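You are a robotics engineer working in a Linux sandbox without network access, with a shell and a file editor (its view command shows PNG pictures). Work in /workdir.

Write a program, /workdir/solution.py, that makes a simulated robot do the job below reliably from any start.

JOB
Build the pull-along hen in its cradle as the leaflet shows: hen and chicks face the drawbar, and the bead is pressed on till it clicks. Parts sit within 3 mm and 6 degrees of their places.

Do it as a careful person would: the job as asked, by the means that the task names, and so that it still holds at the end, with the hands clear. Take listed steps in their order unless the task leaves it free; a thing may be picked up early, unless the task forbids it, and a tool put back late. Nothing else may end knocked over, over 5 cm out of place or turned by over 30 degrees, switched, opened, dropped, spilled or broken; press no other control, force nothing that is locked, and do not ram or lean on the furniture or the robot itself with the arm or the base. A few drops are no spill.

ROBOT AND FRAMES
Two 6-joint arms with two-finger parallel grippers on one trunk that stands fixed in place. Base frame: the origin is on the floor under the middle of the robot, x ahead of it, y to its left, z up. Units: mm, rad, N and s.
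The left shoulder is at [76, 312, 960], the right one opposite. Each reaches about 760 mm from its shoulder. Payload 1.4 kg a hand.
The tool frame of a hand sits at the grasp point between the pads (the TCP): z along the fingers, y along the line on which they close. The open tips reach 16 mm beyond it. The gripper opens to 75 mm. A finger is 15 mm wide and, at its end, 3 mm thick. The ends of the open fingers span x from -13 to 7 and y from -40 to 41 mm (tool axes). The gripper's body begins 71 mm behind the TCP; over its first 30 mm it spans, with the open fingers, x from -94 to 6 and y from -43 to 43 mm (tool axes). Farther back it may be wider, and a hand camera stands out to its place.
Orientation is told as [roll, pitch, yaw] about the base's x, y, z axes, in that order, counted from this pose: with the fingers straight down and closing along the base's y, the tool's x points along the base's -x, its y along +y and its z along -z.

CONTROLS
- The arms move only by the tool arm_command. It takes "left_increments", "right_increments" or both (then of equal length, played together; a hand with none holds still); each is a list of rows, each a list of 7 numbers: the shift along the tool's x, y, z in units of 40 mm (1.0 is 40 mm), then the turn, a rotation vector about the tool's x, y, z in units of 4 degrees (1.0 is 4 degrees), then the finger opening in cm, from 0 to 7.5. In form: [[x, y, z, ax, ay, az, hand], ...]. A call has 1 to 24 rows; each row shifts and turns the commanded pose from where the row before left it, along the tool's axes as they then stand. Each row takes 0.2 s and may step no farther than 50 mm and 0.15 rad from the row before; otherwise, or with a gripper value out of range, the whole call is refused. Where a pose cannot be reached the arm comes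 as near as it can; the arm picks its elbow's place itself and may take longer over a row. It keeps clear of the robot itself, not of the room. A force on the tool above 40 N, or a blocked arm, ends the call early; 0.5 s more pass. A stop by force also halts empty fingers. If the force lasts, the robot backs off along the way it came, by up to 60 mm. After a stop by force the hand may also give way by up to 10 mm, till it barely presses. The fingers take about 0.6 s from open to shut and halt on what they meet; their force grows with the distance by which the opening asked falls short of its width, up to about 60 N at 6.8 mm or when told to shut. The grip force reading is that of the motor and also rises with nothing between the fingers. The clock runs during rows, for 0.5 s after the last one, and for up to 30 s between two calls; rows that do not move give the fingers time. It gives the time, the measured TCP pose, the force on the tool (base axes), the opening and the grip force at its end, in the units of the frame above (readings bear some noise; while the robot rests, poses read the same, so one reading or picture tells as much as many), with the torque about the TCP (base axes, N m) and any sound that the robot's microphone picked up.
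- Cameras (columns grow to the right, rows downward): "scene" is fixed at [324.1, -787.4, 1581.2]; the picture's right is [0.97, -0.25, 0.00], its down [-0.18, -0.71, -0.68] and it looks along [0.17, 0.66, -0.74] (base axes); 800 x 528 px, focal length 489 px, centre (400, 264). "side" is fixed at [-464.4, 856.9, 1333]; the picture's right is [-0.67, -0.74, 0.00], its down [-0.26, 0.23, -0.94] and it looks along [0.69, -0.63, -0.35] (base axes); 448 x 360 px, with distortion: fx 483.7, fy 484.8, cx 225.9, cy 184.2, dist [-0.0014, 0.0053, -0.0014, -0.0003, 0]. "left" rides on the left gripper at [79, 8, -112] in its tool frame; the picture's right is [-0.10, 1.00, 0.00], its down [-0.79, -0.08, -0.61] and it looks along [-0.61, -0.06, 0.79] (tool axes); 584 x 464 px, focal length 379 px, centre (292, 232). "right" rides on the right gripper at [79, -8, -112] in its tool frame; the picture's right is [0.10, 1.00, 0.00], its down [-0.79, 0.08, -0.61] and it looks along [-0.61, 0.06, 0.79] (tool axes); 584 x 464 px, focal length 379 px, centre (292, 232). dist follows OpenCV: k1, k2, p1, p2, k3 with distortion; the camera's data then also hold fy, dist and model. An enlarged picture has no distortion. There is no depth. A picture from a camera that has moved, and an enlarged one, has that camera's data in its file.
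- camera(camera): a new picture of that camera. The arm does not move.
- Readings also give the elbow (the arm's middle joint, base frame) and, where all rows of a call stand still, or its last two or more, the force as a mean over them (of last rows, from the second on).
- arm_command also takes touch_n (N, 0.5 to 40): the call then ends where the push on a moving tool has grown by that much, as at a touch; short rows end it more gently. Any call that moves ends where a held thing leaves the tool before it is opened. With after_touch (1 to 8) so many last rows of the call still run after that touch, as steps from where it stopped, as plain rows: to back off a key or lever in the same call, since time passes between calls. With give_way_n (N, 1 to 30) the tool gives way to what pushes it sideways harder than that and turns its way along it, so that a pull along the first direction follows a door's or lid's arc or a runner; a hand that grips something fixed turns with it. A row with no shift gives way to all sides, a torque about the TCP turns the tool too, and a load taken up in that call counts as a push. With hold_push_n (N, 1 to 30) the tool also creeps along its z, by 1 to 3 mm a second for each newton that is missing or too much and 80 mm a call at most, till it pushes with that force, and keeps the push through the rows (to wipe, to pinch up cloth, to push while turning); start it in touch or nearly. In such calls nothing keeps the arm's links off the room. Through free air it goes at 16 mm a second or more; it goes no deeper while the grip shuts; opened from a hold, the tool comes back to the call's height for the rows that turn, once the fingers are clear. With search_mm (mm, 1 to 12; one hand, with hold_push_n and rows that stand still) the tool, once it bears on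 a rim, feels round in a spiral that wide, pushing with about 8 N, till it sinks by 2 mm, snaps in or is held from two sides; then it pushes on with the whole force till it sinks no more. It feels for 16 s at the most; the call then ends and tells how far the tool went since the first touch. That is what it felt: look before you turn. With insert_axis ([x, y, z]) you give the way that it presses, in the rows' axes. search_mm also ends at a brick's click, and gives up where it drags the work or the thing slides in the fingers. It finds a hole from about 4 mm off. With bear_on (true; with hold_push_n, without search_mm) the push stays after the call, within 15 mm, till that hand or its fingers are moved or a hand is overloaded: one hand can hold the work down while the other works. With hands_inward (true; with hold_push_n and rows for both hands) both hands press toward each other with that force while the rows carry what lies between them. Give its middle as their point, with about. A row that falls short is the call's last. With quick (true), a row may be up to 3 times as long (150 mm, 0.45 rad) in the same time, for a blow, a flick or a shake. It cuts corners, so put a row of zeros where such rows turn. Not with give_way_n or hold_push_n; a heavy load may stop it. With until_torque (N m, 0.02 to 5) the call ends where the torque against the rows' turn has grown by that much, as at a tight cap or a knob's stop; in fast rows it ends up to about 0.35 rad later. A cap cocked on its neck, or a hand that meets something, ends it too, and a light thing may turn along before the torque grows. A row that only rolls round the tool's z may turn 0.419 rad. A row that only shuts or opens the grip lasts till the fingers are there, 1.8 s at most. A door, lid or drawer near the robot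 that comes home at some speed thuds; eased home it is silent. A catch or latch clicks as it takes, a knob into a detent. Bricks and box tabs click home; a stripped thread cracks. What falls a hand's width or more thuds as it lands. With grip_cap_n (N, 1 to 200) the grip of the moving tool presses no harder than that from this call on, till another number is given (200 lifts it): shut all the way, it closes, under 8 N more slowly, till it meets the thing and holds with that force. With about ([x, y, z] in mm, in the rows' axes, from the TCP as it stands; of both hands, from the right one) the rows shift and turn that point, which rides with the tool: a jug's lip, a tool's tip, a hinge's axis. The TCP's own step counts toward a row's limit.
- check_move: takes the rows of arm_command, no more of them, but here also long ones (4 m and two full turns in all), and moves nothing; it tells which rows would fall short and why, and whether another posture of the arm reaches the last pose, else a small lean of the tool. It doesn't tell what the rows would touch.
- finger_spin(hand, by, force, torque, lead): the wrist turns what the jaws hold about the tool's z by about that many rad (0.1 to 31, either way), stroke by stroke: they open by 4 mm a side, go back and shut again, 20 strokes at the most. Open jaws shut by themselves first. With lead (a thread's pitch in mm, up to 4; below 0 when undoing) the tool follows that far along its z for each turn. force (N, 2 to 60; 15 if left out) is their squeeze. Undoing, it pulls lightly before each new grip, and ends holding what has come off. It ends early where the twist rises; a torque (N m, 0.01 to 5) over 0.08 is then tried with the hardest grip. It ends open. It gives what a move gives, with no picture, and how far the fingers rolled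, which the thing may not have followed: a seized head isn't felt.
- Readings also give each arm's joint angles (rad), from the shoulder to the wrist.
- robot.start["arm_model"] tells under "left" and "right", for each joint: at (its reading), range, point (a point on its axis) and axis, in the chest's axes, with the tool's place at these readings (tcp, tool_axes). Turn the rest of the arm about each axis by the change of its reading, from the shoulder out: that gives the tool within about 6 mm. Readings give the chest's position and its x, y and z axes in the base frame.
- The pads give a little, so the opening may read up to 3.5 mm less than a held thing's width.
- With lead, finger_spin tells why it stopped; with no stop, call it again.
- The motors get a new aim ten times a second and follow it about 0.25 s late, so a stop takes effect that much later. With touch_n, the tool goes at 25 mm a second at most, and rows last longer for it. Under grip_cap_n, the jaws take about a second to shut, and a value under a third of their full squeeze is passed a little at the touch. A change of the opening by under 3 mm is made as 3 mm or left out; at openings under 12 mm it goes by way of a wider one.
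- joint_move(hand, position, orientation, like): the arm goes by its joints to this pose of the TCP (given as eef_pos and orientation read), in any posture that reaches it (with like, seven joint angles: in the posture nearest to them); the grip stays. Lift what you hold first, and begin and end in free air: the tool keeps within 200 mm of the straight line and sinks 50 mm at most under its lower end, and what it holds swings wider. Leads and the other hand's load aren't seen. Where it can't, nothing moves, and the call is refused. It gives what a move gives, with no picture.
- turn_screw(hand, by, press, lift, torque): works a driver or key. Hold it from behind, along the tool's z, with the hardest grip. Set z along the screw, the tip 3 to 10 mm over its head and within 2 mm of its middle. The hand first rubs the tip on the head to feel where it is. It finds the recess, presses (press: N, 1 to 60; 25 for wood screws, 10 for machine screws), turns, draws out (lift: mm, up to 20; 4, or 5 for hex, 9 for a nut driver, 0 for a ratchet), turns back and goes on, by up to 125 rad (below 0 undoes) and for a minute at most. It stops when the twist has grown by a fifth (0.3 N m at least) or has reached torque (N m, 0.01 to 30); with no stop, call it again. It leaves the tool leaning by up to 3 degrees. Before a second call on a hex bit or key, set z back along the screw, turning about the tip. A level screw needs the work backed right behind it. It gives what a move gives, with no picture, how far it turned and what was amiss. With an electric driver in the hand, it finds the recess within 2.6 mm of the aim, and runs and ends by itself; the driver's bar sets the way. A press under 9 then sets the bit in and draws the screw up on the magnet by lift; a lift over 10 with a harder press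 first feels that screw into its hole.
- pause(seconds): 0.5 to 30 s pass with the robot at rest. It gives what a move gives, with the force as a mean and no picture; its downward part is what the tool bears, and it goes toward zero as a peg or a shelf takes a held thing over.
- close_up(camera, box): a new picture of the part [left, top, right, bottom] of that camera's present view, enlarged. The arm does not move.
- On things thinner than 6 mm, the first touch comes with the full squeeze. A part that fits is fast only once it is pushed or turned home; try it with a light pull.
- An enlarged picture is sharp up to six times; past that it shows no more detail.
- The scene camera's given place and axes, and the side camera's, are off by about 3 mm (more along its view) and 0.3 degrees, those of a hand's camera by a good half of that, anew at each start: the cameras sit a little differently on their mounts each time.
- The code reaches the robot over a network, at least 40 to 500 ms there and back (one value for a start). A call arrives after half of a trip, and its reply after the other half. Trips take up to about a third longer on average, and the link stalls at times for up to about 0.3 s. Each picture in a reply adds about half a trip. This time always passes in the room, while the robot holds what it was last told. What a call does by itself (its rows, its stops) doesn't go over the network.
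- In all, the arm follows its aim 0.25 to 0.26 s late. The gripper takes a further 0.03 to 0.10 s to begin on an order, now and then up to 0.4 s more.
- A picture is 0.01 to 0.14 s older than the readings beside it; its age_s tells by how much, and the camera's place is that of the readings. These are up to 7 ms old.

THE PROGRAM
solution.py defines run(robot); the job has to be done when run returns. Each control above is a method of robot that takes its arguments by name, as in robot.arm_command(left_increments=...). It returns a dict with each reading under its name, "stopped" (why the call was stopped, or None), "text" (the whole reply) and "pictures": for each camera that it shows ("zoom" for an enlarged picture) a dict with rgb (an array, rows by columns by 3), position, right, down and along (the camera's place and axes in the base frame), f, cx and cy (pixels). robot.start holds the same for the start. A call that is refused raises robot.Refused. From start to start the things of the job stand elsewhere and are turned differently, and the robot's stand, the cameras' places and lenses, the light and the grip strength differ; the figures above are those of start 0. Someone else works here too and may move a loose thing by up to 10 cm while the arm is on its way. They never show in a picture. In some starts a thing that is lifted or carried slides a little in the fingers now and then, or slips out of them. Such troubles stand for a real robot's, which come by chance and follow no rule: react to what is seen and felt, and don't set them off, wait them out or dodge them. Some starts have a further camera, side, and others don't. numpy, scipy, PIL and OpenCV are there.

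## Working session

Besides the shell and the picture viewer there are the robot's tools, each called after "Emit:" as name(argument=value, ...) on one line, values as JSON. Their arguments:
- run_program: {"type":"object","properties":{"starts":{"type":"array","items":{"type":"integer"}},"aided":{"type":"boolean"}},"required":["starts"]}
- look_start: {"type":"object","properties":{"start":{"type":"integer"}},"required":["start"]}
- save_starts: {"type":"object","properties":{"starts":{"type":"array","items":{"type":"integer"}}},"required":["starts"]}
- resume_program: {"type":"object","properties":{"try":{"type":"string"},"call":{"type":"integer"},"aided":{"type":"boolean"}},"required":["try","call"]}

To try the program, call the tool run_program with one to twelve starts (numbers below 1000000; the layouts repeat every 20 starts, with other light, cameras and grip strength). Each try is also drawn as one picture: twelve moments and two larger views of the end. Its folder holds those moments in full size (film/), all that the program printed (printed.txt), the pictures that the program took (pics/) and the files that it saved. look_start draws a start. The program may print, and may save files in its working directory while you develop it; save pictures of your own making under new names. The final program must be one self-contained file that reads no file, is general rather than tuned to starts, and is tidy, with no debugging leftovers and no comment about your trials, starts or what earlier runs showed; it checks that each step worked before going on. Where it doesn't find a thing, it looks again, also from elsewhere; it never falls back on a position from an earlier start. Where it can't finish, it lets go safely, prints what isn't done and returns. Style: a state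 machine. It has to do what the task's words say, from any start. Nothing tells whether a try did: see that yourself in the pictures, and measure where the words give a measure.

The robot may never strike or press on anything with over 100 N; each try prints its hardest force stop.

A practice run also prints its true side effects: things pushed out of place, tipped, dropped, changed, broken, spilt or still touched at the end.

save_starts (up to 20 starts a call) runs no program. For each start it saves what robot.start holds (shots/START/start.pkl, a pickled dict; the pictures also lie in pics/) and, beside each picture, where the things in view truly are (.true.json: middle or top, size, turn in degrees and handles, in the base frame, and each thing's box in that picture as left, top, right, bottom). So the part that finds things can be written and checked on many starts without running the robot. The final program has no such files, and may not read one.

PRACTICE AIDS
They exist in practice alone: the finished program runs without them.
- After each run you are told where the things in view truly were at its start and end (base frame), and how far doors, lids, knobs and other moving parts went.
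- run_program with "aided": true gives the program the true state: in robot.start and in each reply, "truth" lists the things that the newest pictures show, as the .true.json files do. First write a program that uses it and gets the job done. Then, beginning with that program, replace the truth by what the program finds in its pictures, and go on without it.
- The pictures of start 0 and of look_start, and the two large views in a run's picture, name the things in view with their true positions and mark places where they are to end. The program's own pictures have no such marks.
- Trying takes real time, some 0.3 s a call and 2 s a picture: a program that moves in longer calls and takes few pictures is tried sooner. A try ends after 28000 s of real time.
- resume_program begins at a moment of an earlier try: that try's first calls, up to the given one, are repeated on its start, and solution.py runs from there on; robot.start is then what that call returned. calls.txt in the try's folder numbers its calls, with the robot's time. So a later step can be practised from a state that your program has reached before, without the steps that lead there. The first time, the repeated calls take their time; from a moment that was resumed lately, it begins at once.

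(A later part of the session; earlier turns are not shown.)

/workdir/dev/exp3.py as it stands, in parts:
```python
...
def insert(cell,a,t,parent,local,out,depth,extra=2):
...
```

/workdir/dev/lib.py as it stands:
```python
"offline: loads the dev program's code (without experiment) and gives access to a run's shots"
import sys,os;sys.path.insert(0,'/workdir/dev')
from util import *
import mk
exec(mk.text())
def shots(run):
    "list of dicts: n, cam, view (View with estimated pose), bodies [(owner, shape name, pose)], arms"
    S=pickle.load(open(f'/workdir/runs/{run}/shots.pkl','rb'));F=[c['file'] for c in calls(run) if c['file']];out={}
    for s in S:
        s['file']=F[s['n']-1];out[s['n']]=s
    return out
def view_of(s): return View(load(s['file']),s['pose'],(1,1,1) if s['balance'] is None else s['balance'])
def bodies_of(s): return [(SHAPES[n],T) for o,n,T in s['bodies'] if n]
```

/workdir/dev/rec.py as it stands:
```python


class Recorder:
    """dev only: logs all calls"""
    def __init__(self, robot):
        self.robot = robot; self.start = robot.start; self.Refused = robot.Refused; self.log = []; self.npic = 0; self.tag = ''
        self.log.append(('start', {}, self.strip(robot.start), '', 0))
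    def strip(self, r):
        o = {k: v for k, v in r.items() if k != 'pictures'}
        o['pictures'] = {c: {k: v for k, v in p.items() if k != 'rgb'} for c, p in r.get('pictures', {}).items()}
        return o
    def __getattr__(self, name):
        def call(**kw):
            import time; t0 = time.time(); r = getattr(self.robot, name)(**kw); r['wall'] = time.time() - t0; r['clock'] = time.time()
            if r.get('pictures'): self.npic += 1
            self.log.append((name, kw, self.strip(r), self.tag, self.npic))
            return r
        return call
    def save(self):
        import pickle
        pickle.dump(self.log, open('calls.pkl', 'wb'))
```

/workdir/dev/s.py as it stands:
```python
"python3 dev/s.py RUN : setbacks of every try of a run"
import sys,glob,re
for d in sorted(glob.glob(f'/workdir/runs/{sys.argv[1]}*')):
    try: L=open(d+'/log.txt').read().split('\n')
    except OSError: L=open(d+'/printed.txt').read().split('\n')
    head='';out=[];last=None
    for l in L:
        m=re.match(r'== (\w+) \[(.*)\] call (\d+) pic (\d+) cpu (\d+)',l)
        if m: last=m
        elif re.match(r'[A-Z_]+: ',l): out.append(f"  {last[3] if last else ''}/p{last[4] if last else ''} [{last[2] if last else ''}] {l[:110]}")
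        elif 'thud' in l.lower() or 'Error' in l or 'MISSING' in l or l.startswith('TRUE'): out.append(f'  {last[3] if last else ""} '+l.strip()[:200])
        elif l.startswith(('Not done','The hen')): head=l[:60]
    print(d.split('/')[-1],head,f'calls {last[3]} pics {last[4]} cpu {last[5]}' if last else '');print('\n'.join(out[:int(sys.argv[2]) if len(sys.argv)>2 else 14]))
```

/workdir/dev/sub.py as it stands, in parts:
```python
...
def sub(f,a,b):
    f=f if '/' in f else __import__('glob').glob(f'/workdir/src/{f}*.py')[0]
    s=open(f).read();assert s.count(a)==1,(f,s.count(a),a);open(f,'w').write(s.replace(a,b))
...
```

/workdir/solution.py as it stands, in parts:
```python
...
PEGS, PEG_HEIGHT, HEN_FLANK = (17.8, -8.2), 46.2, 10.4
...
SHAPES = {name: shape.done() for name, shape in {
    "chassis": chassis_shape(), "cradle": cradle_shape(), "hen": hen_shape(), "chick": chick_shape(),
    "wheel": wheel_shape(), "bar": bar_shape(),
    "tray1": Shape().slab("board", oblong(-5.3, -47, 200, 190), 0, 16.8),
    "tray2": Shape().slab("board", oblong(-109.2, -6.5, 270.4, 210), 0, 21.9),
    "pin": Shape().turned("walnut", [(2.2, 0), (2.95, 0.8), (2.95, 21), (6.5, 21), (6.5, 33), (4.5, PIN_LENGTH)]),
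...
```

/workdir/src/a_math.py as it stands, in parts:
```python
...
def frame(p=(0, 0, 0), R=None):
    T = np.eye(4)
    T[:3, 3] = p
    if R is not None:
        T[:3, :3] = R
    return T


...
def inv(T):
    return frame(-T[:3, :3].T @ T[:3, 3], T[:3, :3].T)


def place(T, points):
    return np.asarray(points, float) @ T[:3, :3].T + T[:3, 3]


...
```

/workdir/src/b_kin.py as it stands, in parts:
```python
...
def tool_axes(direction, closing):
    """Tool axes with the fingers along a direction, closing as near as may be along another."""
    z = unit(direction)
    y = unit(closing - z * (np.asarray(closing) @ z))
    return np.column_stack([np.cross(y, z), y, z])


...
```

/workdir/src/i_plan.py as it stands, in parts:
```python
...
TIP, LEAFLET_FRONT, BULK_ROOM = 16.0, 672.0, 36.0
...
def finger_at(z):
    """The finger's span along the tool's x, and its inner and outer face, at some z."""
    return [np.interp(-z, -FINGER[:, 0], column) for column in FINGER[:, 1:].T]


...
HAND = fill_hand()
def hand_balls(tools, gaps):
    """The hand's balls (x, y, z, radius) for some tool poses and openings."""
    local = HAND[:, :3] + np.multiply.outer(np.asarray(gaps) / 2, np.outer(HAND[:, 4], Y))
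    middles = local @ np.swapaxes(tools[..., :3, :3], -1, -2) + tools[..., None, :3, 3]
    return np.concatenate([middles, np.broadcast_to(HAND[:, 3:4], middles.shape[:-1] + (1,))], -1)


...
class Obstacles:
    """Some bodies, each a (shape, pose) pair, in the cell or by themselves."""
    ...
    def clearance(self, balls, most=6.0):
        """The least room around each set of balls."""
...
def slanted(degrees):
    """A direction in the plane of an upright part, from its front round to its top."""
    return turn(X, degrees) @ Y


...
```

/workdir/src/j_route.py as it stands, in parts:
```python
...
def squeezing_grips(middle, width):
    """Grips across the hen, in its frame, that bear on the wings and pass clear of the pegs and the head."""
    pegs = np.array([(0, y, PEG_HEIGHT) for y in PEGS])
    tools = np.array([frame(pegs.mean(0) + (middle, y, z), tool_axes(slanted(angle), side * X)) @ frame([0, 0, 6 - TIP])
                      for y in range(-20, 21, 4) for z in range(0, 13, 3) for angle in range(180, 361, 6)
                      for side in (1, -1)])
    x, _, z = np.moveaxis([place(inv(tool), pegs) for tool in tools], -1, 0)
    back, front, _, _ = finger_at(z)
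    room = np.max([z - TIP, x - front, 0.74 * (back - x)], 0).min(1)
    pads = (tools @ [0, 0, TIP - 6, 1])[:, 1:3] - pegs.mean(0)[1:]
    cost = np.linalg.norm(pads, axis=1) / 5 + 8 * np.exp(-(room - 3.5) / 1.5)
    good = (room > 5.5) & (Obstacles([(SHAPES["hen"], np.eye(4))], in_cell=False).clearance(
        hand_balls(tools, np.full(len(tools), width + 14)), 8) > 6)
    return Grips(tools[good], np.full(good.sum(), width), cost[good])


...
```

```bash
cd /workdir && cat dev/b dev/mk.py | head -80; cat > dev/sq.py <<'E'
from lib import *
hen=Obstacles([(SHAPES["hen"], np.eye(4))], in_cell=False)
print(HEN_FLANK,PEGS,PEG_HEIGHT)
for middle,width in ((4.5,35),(0,44)):
    pegs = np.array([(0, y, PEG_HEIGHT) for y in PEGS])
    par=[(y,z,angle,side) for y in range(-20, 21, 4) for z in range(0, 13, 3) for angle in range(180, 361, 6) for side in (1, -1)]
    tools = np.array([frame(pegs.mean(0) + (middle, y, z), tool_axes(slanted(angle), side * X)) @ frame([0, 0, 6 - TIP]) for y,z,angle,side in par])
    x, _, z = np.moveaxis([place(inv(tool), pegs) for tool in tools], -1, 0)
    back, front, _, _ = finger_at(z)
    room = np.max([z - TIP, x - front, 0.74 * (back - x)], 0).min(1)
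    b=hand_balls(tools,np.full(len(tools),width+14))
    palm=hen.clearance(b[:,HAND[:,4]==0],20);fing=hen.clearance(b[:,HAND[:,4]!=0],20)
    par=np.array(par)
    for side in (1,-1):
      for a in range(180,361,12):
        m=(room>5.5)&(par[:,2]==a)&(par[:,3]==side)
        if m.any(): print(side,a,m.sum(),'palm',palm[m].max().round(1),(palm[m]>6).sum(),'fing',fing[m].min().round(1),fing[m].max().round(1))
E
cd dev && python3 sq.py
```

```text
#!/bin/sh
cd /workdir && python3 dev/mk.py dev/base.py dev/$1.py
"python3 dev/mk.py exp.py : builds a dev solution.py; --final builds the clean one"
import sys,pickle,os,glob
os.chdir('/workdir')
R=lambda f:open(f).read()
def clean(): return ''.join(map(R,sorted(glob.glob('/workdir/src/[a-z]_*.py'))))
def text(extra=()):
    return clean()+''.join(R('/workdir/'+f) for f in['dev/rec.py','dev/devhooks.py',*extra])+'\nTRAYS='+repr(pickle.load(open('/workdir/dev/trays.pkl','rb')))+'\n'
if __name__=='__main__':
    t=clean() if sys.argv[1:]==['--final'] else text(sys.argv[1:]);compile(t,'solution.py','exec');open('solution.py','w').write(t)
10.4 (17.8, -8.2) 46.2
1 192 5 palm 11.9 2 fing 1.7 3.7
1 204 7 palm 6.7 1 fing 2.2 5.5
1 216 10 palm 14.3 1 fing 1.7 6.7
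1 228 10 palm 12.8 1 fing 2.1 7.1
1 240 10 palm 10.0 3 fing 1.8 6.7
1 252 9 palm 14.1 8 fing 2.1 5.9
1 264 10 palm 20.0 10 fing 1.9 5.5
1 276 9 palm 20.0 9 fing 1.9 5.6
1 288 8 palm 20.0 8 fing 2.0 5.8
1 300 9 palm 20.0 9 fing 1.4 5.2
1 312 7 palm 20.0 7 fing 1.4 3.9
1 324 1 palm 20.0 1 fing 3.2 3.2
1 360 1 palm 20.0 1 fing 2.6 2.6
-1 180 1 palm 20.0 1 fing 2.6 2.6
-1 216 1 palm 17.3 1 fing 3.2 3.2
-1 228 7 palm 13.0 2 fing 1.4 3.9
-1 240 9 palm 12.7 2 fing 1.4 5.2
-1 252 8 palm 9.9 2 fing 2.1 5.8
-1 264 9 palm 12.9 8 fing 1.9 5.5
-1 276 10 palm 20.0 10 fing 1.9 5.5
-1 288 9 palm 20.0 9 fing 2.0 5.9
-1 300 10 palm 20.0 10 fing 1.8 6.7
-1 312 10 palm 20.0 10 fing 2.1 7.1
-1 324 10 palm 20.0 10 fing 1.7 6.7
-1 336 7 palm 20.0 7 fing 2.2 5.5
-1 348 5 palm 20.0 3 fing 1.7 3.7
1 192 5 palm 11.0 2 fing 5.7 7.5
1 204 7 palm 5.4 0 fing 5.9 8.6
1 216 10 palm 13.4 1 fing 5.8 9.3
1 228 10 palm 12.9 1 fing 5.9 9.5
1 240 10 palm 10.1 5 fing 5.6 9.1
1 252 9 palm 14.2 8 fing 5.7 8.5
1 264 10 palm 20.0 10 fing 5.6 8.1
1 276 9 palm 20.0 9 fing 5.6 8.2
1 288 8 palm 20.0 8 fing 5.7 8.6
1 300 9 palm 20.0 9 fing 5.6 7.9
1 312 7 palm 20.0 7 fing 5.4 7.0
1 324 1 palm 20.0 1 fing 6.6 6.6
1 360 1 palm 20.0 1 fing 6.3 6.3
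-1 180 1 palm 20.0 1 fing 6.2 6.2
-1 216 1 palm 16.5 1 fing 6.5 6.5
-1 228 7 palm 12.1 1 fing 5.4 7.0
-1 240 9 palm 12.8 2 fing 5.6 7.9
-1 252 8 palm 10.2 2 fing 5.7 8.6
-1 264 9 palm 13.0 8 fing 5.6 8.2
-1 276 10 palm 20.0 10 fing 5.6 8.1
-1 288 9 palm 20.0 9 fing 5.7 8.5
-1 300 10 palm 20.0 10 fing 5.6 9.1
-1 312 10 palm 20.0 10 fing 5.9 9.5
-1 324 10 palm 20.0 10 fing 5.8 9.3
-1 336 7 palm 20.0 7 fing 5.8 8.6
-1 348 5 palm 20.0 3 fing 5.7 7.5
```

```bash
cd /workdir && cat dev/sub.py && python3 - <<'E'
import sys;sys.path.insert(0,'dev')
from sub import *
sub('j_','''    good = (room > 5.5) & (Obstacles([(SHAPES["hen"], np.eye(4))], in_cell=False).clearance(
        hand_balls(tools, np.full(len(tools), width + 14)), 8) > 6)
''','''    palms = hand_balls(tools, np.zeros(len(tools)))[:, HAND[:, 4] == 0]
    good = (room > 5.5) & (Obstacles([(SHAPES["hen"], np.eye(4))], in_cell=False).clearance(palms, 12) > 9)
''')
E
cd dev && (FROM="right wing" UNTIL="blue feather" STOP=2 python3 fake.py 0 2>&1 | cut -c1-200 | grep -v "^#" | tail -60)
```

```text
import os;os.chdir('/workdir')
def sub(f,a,b):
    f=f if '/' in f else __import__('glob').glob(f'/workdir/src/{f}*.py')[0]
    s=open(f).read();assert s.count(a)==1,(f,s.count(a),a);open(f,'w').write(s.replace(a,b))
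def between(f,a,b,new):
    "replaces from a up to (not including) b"
    f=f if '/' in f else __import__('glob').glob(f'/workdir/src/{f}*.py')[0]
    s=open(f).read();assert s.count(a)==1,(f,s.count(a),a);i=s.index(a);j=s.index(b,i+1) if b else len(s);open(f,'w').write(s[:i]+new+s[j:])
   -> right wing left cost 8.9 put right wing [8. 0. 0. 0. 0. 0.]
== approach [right wing] call 28 pic 0 cpu 16
   watch [26.96 -8.07  8.44  2.97 -2.43  3.27] hold [0. 0. 0. 0. 0. 0.] ch [0. 0. 0.]
== line_up [right wing] call 33 pic 0 cpu 21
    # settle left 0 calls miss [-0.72 -1.13 -0.02]
   watch [18.58 -1.14 -0.02  0.    0.   -0.12] hold [0. 0. 0. 0. 0. 0.] ch [0. 0. 0.]
    # settle right 1 calls miss [-0.  0. -0.]
   watch [18.58 -1.14 -0.02  0.    0.   -0.12] hold [0. 0. 0. 0. 0. 0.] ch [0. 0. 0.]
== enter [right wing] call 38 pic 0 cpu 22
    # settle left 0 calls miss [-0.02 -0.03 -0.  ]
   advance F 2.0 -> [ 9.7  0.  -0.  -0.  -0.  -0. ] read [0.4 0.5 0.1]
   watch [ 9.7  0.  -0.  -0.  -0.  -0. ] hold [0. 0. 0. 0. 0. 0.] ch [0. 0. 0.]
== push [right wing] call 40 pic 0 cpu 22
   advance F 1.5 -> [ 7.2  0.  -0.  -0.  -0.  -0. ] read [0.4 0.5 0.1]
   watch [ 7.2  0.  -0.  -0.  -0.  -0. ] hold [0. 0. 0. 0. 0. 0.] ch [0. 0. 0.]
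== release [right wing] call 41 pic 0 cpu 22
== check [right wing] call 43 pic 0 cpu 22
== squeeze [right wing] call 43 pic 0 cpu 22
    # settle right 1 calls miss [0. 0. 0.]
== check [right wing] call 53 pic 0 cpu 23
   judge right wing left right GOOD [0. 0. 0. 0. 0. 0.]
== choose [right wing] call 53 pic 0 cpu 23
   -> left wing right cost 14.7 grip w 9.8 dir [-0.05 -0.31 -0.95]
== reach [left wing] call 53 pic 0 cpu 27
== grasp [left wing] call 57 pic 0 cpu 27
    # settle right 1 calls miss [0. 0. 0.]
    # settle right 1 calls miss [0. 0. 0.]
   in hand [0. 0. 0. 0. 0. 0.] gap 8.1 width 9.8
== route [left wing] call 64 pic 0 cpu 27
   -> left wing left cost 13.6 grip w 38.1 dir [ 0.99 -0.16 -0.  ] MEET
== reach [left wing] call 64 pic 0 cpu 30
== grasp [left wing] call 69 pic 0 cpu 32
    # settle left 1 calls miss [0. 0. 0.]
    # settle left 1 calls miss [0. 0. 0.]
   in hand [ 0. -0.  0.  0.  0.  0.] gap 36.4 width 38.1
== route [left wing] call 77 pic 0 cpu 32
   -> left wing left cost 2.9 put left wing [0. 0. 0. 0. 0. 0.]
== approach [left wing] call 77 pic 0 cpu 32
   watch [-33.93  -0.56  20.62  -0.01   0.01   0.11] hold [0. 0. 0. 0. 0. 0.] ch [0. 0. 0.]
== line_up [left wing] call 84 pic 0 cpu 45
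    # settle left 0 calls miss [-0.72 -1.   -0.02]
   watch [-20.02  -0.98  -0.02   0.    -0.    -0.13] hold [0. 0. 0. 0. 0. 0.] ch [0. 0. 0.]
    # settle right 1 calls miss [-0. -0. -0.]
   watch [-20.02  -0.98  -0.02   0.    -0.    -0.13] hold [0. 0. 0. 0. 0. 0.] ch [0. 0. 0.]
== enter [left wing] call 89 pic 0 cpu 46
    # settle left 0 calls miss [ 0.  0. -0.]
   advance F 2.0 -> [-9.7  0.  -0.  -0.  -0.   0. ] read [0.4 0.5 0.1]
   watch [-9.7  0.  -0.  -0.  -0.   0. ] hold [0. 0. 0. 0. 0. 0.] ch [0. 0. 0.]
== push [left wing] call 91 pic 0 cpu 46
   advance F 1.5 -> [-5.7  0.  -0.  -0.  -0.   0. ] read [0.4 0.5 0.1]
   advance F 1.5 -> [-1.7  0.  -0.  -0.  -0.   0. ] read [0.4 0.5 0.1]
   advance F 1.5 -> [ 0.8  0.  -0.  -0.  -0.   0. ] read [0.4 0.5 0.1]
   watch [ 0.8  0.  -0.  -0.  -0.   0. ] hold [0. 0. 0. 0. 0. 0.] ch [0. 0. 0.]
== release [left wing] call 94 pic 0 cpu 46
== check [left wing] call 96 pic 0 cpu 46
   judge left wing left right GOOD [0. 0. 0. 0. 0. 0.]
== choose [left wing] call 98 pic 0 cpu 46
   -> blue feather right cost 3.2 grip w 20.8 dir [ 0.68  0.52 -0.52]
Not done: blue feather, orange feather, teal feather, comb, first chick, second chick, third chick
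START 0 rows 567 calls 98 cpu 46 setbacks 0
```

```bash
cd /workdir && cat dev/full.py dev/base.py | head -60; dev/b full; cd dev; mkdir -p fk; (nohup nice -n 19 sh -c 'for s in 8 2 11 12 0 16 17 4 5 6 7 9 10 13 14 15 18 19 1 3; do STOP=3 python3 fake.py $s > fk/$s.txt 2>&1; done' >/dev/null 2>&1 &) ; echo started
```

```text
DEV['stop']=5
run=devrun(lambda robot:Job(robot).run())
def traced(name):
    f=getattr(Job,name)
    def g(self):
        t=time.process_time();DEV['tag']=self.cell.robot.tag=name+' '+(self.seat.name if self.seat else '')
        if name=='choose' and DEV.get('ck',1) and hasattr(self.cell.robot,'log'): checkpoint(self,next((s.name for s in self.seats if not s.done),'end'))
        print(f'== {name} [{self.seat.name if self.seat else ""}] call {DEV.get("base",0)+len(self.cell.robot.log)-1} pic {DEV["n"]} cpu {t:.0f}');r=f(self)
        if name in('choose','route') and r in(State.REACH,State.APPROACH):
            m=self.move;print('   ->',self.seat.name,m.arm.side,f'cost {m.cost:.1f}',('put '+m.seat.name+('' if m.seat is m.seat.whole else ' PERCH')+' '+str(six(offset(np.eye(4),m.pose)))) if m.grip is None else f'grip w {m.width:.1f} dir {(self.part.pose@m.grip)[:3,2]}'+(' MEET' if m.meeting is not None else ''))
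        if name=='grasp': print('   in hand',six(offset(self.move.grip,inv(self.part.local))),'gap',round(self.move.arm.gap,1),'width',round(self.move.width,1))
        if name=='survey': print('   found',[(t.kind,t.pose[:3,3].round(1).tolist(),round(yaw_of(t.pose),1)) if t.found else t.kind+' MISSING' for t in self.cell.things if t.parent is None])
        if DEV.get('until') and name=='choose' and self.seat and self.seat.name==DEV['until']: return State.DONE
        if DEV.get('stop') and name=='recover' and sum(self.setbacks.values())>=DEV['stop']: return State.DONE
        return r
    setattr(Job,name,g)
for s in State:
    if hasattr(Job,s.name.lower()): traced(s.name.lower())
def err6(seat,pose):
    rel=inv(seat.pose)@pose;return six(offset(np.eye(4),rel@inv(nearest_likeness(seat.kind,rel))))
def chassis6(cell): return six(cell.belief.x[cell.chassis.index])
_watch=Fitting.watch
def watch(self):
    try: _watch(self)
    finally: print('   watch',err6(self.seat,self.part.pose),'hold',six(offset(self.planned_hold,self.part.local)),'ch',chassis6(self.cell)[[0,1,4]])
Fitting.watch=watch
_adv=Fitting.advance
def adv(self,step,force):
    r=_adv(self,step,force);a=self.arm;print(f'   advance F {force} ->',err6(self.seat,self.part.pose),'read',np.array(a.robot.log[-1][2][a.side+'_ft_force']));return r
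Fitting.advance=adv
_judge=Job.judge
def judge(self,seat,sides):
    r=_judge(self,seat,sides);print('   judge',seat.name,*sides,r and r.name,err6(seat,seat.part.pose));return r
Job.judge=judge
_settle=Arm.settle
def settle(self,*a,**k):
    n=len(self.robot.log);_settle(self,*a,**k);print(f'    # settle {self.side} {len(self.robot.log)-n} calls miss',self.miss(a[0],*a[2:3]))
Arm.settle=settle
_vp=viewpoint
def viewpoint(*a):
    r=_vp(*a);print(f'    # viewpoint {a[1].side} {r[1]:.2f}');return r
_press=Arm.press
def press(self,T,force,point=(0,0,0),**k):
    _press(self,T,force,point,**k)
    if self.gap<3: print('   bear',self.side,round(np.linalg.norm(force),1),'miss',self.miss(T,point),'z',round(place(self.pose,point)[2],1),'dir',T[:3,2])
Arm.press=press
started
```

Emit:
run_program(starts=[4,5,6,7], aided=true)

```text
start 4: the program ran to its end; ended at 997 s after 595 calls; force stops 0; side effects: none; picture: runs/035_start4/film.png
truly, at the start (base frame, mm): red wheel middle [633.0, 260.0, 773.0], turned -113.0 degrees; walnut linchpin middle [573.0, 312.0, 763.0], turned -113.0 degrees; red wheel middle [595.0, 173.0, 773.0], turned -113.0 degrees; walnut linchpin middle [555.0, 268.0, 763.0], turned -113.0 degrees; red wheel middle [697.0, 232.0, 773.0], turned -113.0 degrees; walnut linchpin middle [536.0, 224.0, 763.0], turned -113.0 degrees; red wheel middle [660.0, 146.0, 773.0], turned -113.0 degrees; walnut linchpin middle [517.0, 180.0, 763.0], turned -113.0 degrees; walnut drawbar middle [423.0, 296.0, 745.0], turned -55.0 degrees; wooden hen middle [611.0, -393.0, 816.0], turned -63.0 degrees; walnut wing middle [477.0, -460.0, 764.0], turned -63.0 degrees; walnut wing middle [512.0, -527.0, 764.0], turned -63.0 degrees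; red comb middle [447.0, -401.0, 768.0], turned -63.0 degrees; teal tail feather middle [510.0, -361.0, 786.0], turned -63.0 degrees; orange tail feather middle [544.0, -426.0, 784.0], turned -63.0 degrees; blue tail feather middle [578.0, -492.0, 776.0], turned -63.0 degrees
truly, at the end (base frame, mm): red wheel middle [592.0, 8.0, 785.0], turned -90.0 degrees; walnut linchpin middle [614.0, 8.0, 798.0], turned -113.0 degrees; red wheel middle [509.0, -208.0, 785.0], turned -90.0 degrees; walnut linchpin middle [554.0, 267.0, 763.0], turned -113.0 degrees; red wheel middle [509.0, 8.0, 785.0], turned -90.0 degrees; walnut linchpin middle [489.0, -208.0, 791.0], turned -156.0 degrees; red wheel middle [592.0, -208.0, 785.0], turned -90.0 degrees; walnut linchpin middle [612.0, -208.0, 790.0], turned -158.0 degrees; walnut drawbar middle [423.0, 296.0, 745.0], turned -55.0 degrees; wooden hen middle [611.0, -393.0, 816.0], turned -63.0 degrees; walnut wing middle [477.0, -460.0, 764.0], turned -63.0 degrees; walnut wing middle [512.0, -527.0, 764.0], turned -63.0 degrees; red comb middle [447.0, -401.0, 768.0], turned -63.0 degrees; teal tail feather middle [510.0, -361.0, 786.0], turned -63.0 degrees; orange tail feather middle [544.0, -426.0, 784.0], turned -63.0 degrees; blue tail feather middle [578.0, -492.0, 776.0], turned -63.0 degrees

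start 5: the program ran to its end; ended at 57 s after 24 calls; force stops 0; side effects: toy wheel3 is still touched; picture: runs/035_start5/film.png
truly, at the start (base frame, mm): red wheel middle [612.0, 277.0, 773.0], turned -116.0 degrees; walnut linchpin middle [555.0, 332.0, 763.0], turned -116.0 degrees; red wheel middle [571.0, 192.0, 773.0], turned -116.0 degrees; walnut linchpin middle [534.0, 288.0, 763.0], turned -116.0 degrees; red wheel middle [675.0, 246.0, 773.0], turned -116.0 degrees; walnut linchpin middle [513.0, 245.0, 763.0], turned -116.0 degrees; red wheel middle [634.0, 161.0, 773.0], turned -116.0 degrees; walnut linchpin middle [493.0, 202.0, 763.0], turned -116.0 degrees; walnut drawbar middle [410.0, 244.0, 745.0], turned -79.0 degrees; wooden hen middle [658.0, -411.0, 816.0], turned -83.0 degrees; walnut wing middle [509.0, -425.0, 764.0], turned -83.0 degrees; walnut wing middle [517.0, -500.0, 764.0], turned -83.0 degrees; red comb middle [501.0, -359.0, 768.0], turned -83.0 degrees; teal tail feather middle [575.0, -345.0, 786.0], turned -83.0 degrees; orange tail feather middle [583.0, -418.0, 784.0], turned -83.0 degrees; blue tail feather middle [592.0, -491.0, 776.0], turned -83.0 degrees
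truly, at the end (base frame, mm): red wheel middle [612.0, 277.0, 773.0], turned -116.0 degrees; walnut linchpin middle [555.0, 332.0, 763.0], turned -116.0 degrees; red wheel middle [571.0, 192.0, 773.0], turned -116.0 degrees; walnut linchpin middle [534.0, 288.0, 763.0], turned -116.0 degrees; red wheel middle [675.0, 246.0, 773.0], turned -116.0 degrees; walnut linchpin middle [513.0, 245.0, 763.0], turned -116.0 degrees; red wheel middle [457.0, 5.0, 783.0], turned -87.0 degrees; walnut linchpin middle [493.0, 202.0, 763.0], turned -116.0 degrees; walnut drawbar middle [410.0, 244.0, 745.0], turned -79.0 degrees; wooden hen middle [658.0, -411.0, 816.0], turned -83.0 degrees; walnut wing middle [509.0, -425.0, 764.0], turned -83.0 degrees; walnut wing middle [517.0, -500.0, 764.0], turned -83.0 degrees; red comb middle [501.0, -359.0, 768.0], turned -83.0 degrees; teal tail feather middle [575.0, -345.0, 786.0], turned -83.0 degrees; orange tail feather middle [583.0, -418.0, 784.0], turned -83.0 degrees; blue tail feather middle [592.0, -491.0, 776.0], turned -83.0 degrees

start 6: the program ran to its end; ended at 1436 s after 761 calls; force stops 0; side effects: toy wing0 is still touched; picture: runs/035_start6/film.png
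truly, at the start (base frame, mm): red wheel middle [561.0, 315.0, 773.0], turned -72.0 degrees; walnut linchpin middle [482.0, 316.0, 763.0], turned -72.0 degrees; red wheel middle [590.0, 225.0, 773.0], turned -72.0 degrees; walnut linchpin middle [497.0, 270.0, 763.0], turned -72.0 degrees; red wheel middle [628.0, 336.0, 773.0], turned -72.0 degrees; walnut linchpin middle [511.0, 224.0, 763.0], turned -72.0 degrees; red wheel middle [656.0, 246.0, 773.0], turned -72.0 degrees; walnut linchpin middle [526.0, 178.0, 763.0], turned -72.0 degrees; walnut drawbar middle [374.0, 319.0, 745.0], turned -94.0 degrees; wooden hen middle [712.0, -474.0, 816.0], turned -89.0 degrees; walnut wing middle [562.0, -474.0, 764.0], turned -89.0 degrees; walnut wing middle [564.0, -550.0, 764.0], turned -89.0 degrees; red comb middle [561.0, -408.0, 768.0], turned -89.0 degrees; teal tail feather middle [636.0, -401.0, 786.0], turned -89.0 degrees; orange tail feather middle [637.0, -474.0, 784.0], turned -89.0 degrees; blue tail feather middle [639.0, -548.0, 776.0], turned -89.0 degrees
truly, at the end (base frame, mm): red wheel middle [508.0, -207.0, 785.0], turned -90.0 degrees; walnut linchpin middle [488.0, 8.0, 790.0], turned -77.0 degrees; red wheel middle [590.0, -208.0, 785.0], turned -90.0 degrees; walnut linchpin middle [612.0, 8.0, 790.0], turned -65.0 degrees; red wheel middle [591.0, 8.0, 785.0], turned -90.0 degrees; walnut linchpin middle [487.0, -207.0, 791.0], turned -131.0 degrees; red wheel middle [509.0, 9.0, 785.0], turned -90.0 degrees; walnut linchpin middle [611.0, -208.0, 790.0], turned -113.0 degrees; walnut drawbar middle [550.0, 75.0, 802.0], turned -90.0 degrees; wooden hen middle [550.0, -27.0, 850.0], turned -90.0 degrees; walnut wing middle [584.0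, -32.0, 844.0], turned -91.0 degrees; walnut wing middle [564.0, -550.0, 764.0], turned -89.0 degrees; red comb middle [561.0, -408.0, 768.0], turned -89.0 degrees; teal tail feather middle [636.0, -401.0, 786.0], turned -89.0 degrees; orange tail feather middle [638.0, -474.0, 784.0], turned -89.0 degrees; blue tail feather middle [639.0, -548.0, 776.0], turned -89.0 degrees

start 7: the program ran to its end; ended at 1756 s after 1292 calls; force stops 0; side effects: none; picture: runs/035_start7/film.png
truly, at the start (base frame, mm): red wheel middle [545.0, 254.0, 773.0], turned -86.0 degrees; walnut linchpin middle [469.0, 274.0, 763.0], turned -86.0 degrees; red wheel middle [552.0, 160.0, 773.0], turned -86.0 degrees; walnut linchpin middle [472.0, 226.0, 763.0], turned -86.0 degrees; red wheel middle [615.0, 258.0, 773.0], turned -86.0 degrees; walnut linchpin middle [475.0, 178.0, 763.0], turned -86.0 degrees; red wheel middle [621.0, 165.0, 773.0], turned -86.0 degrees; walnut linchpin middle [478.0, 130.0, 763.0], turned -86.0 degrees; walnut drawbar middle [386.0, 309.0, 745.0], turned -70.0 degrees; wooden hen middle [626.0, -484.0, 816.0], turned -89.0 degrees; walnut wing middle [476.0, -482.0, 764.0], turned -89.0 degrees; walnut wing middle [477.0, -558.0, 764.0], turned -89.0 degrees; red comb middle [475.0, -416.0, 768.0], turned -89.0 degrees; teal tail feather middle [550.0, -410.0, 786.0], turned -89.0 degrees; orange tail feather middle [551.0, -483.0, 784.0], turned -89.0 degrees; blue tail feather middle [552.0, -557.0, 776.0], turned -89.0 degrees
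truly, at the end (base frame, mm): red wheel middle [508.0, -207.0, 785.0], turned -90.0 degrees; walnut linchpin middle [488.0, 8.0, 790.0], turned -76.0 degrees; red wheel middle [591.0, -208.0, 785.0], turned -90.0 degrees; walnut linchpin middle [611.0, 9.0, 790.0], turned -75.0 degrees; red wheel middle [591.0, 8.0, 785.0], turned -90.0 degrees; walnut linchpin middle [487.0, -208.0, 790.0], turned -136.0 degrees; red wheel middle [509.0, 8.0, 785.0], turned -90.0 degrees; walnut linchpin middle [611.0, -208.0, 790.0], turned -136.0 degrees; walnut drawbar middle [549.0, 75.0, 802.0], turned -90.0 degrees; wooden hen middle [550.0, -27.0, 850.0], turned -89.0 degrees; walnut wing middle [565.0, -30.0, 843.0], turned -89.0 degrees; walnut wing middle [534.0, -31.0, 843.0], turned -89.0 degrees; red comb middle [549.0, 6.0, 924.0], turned -89.0 degrees; teal tail feather middle [550.0, -45.0, 898.0], turned -89.0 degrees; orange tail feather middle [550.0, -68.0, 896.0], turned -89.0 degrees; blue tail feather middle [551.0, -93.0, 888.0], turned -89.0 degrees
```

```bash
cd /workdir && python3 dev/s.py 035 | cut -c1-220; tail -qn1 dev/fk/*.txt; ps aux | grep fake | head
```

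```text
035_start4 Not done: front right linchpin, front left linchpin, drawbar calls 594 pics 185 cpu 235
  574/p181 [front right linchpin] CHECK: the front right linchpin does not sit well
  579/p184 [front right linchpin] TAMP: the left hand has no room to press
  583/p184 [front right linchpin] TAMP: the left hand has no room to press
  586/p184 [front right linchpin] REACH: the left hand has no room to press
  590/p185 [front right linchpin] TAMP: the left hand has no room to press
035_start5 Not done: rear right wheel, rear left wheel, front right whe calls 19 pics 6 cpu 31
  0/p0 [] SURVEY: 7.51 is not a number from 0 to 7.5
  16/p6 [rear right wheel] APPROACH: 7.51 is not a number from 0 to 7.5
  17/p6 [rear right wheel] APPROACH: 7.51 is not a number from 0 to 7.5
  17/p6 [rear right wheel] APPROACH: 7.51 is not a number from 0 to 7.5
  18/p6 [rear right wheel] APPROACH: 7.51 is not a number from 0 to 7.5
035_start6 Not done: right wing, left wing, blue feather, orange feathe calls 761 pics 236 cpu 203
  130/p48 [rear left wheel] CHECK: the rear left wheel does not sit well
  656/p198 [right wing] LINE_UP: the left hand has no room to press
  702/p214 [right wing] LINE_UP: the left hand has no room to press
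  709/p218 [right wing] LINE_UP: the left hand has no room to press
  758/p234 [right wing] LINE_UP: the left hand has no room to press
035_start7 The hen is built. calls 1290 pics 453 cpu 280
  920/p295 [teal feather] REACH: the teal is not where it was
  943/p303 [teal feather] APPROACH: the right arm cannot reach
  994/p321 [teal feather] APPROACH: the right arm cannot reach
START 0 rows 3216 calls 663 cpu 193 setbacks 0
START 10 rows 2825 calls 578 cpu 149 setbacks 0
START 11 rows 3251 calls 666 cpu 206 setbacks 0
START 12 rows 2430 calls 492 cpu 195 setbacks 3
START 13 rows 3461 calls 678 cpu 193 setbacks 0
START 14 rows 3225 calls 647 cpu 184 setbacks 0
START 15 rows 1849 calls 394 cpu 133 setbacks 3
START 16 rows 3282 calls 669 cpu 181 setbacks 0
START 17 rows 3333 calls 668 cpu 194 setbacks 0
START 18 rows 3186 calls 648 cpu 206 setbacks 0
START 2 rows 3337 calls 671 cpu 231 setbacks 0
START 4 rows 3459 calls 676 cpu 194 setbacks 0
START 5 rows 3187 calls 644 cpu 190 setbacks 0
START 6 rows 1864 calls 390 cpu 125 setbacks 3
START 7 rows 3159 calls 635 cpu 199 setbacks 0
START 8 rows 3313 calls 667 cpu 234 setbacks 0
START 9 rows 3110 calls 646 cpu 154 setbacks 0
agent    10261  0.0  0.1   5260  4128 ?        SN   12:12   0:00 sh -c for s in 8 2 11 12 0 16 17 4 5 6 7 9 10 13 14 15 18 19 1 3; do STOP=3 python3 fake.py $s > fk/$s.txt 2>&1; done
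agent    10548  0.0  0.0   4320  2668 ?        S    13:05   0:00 grep fake
```

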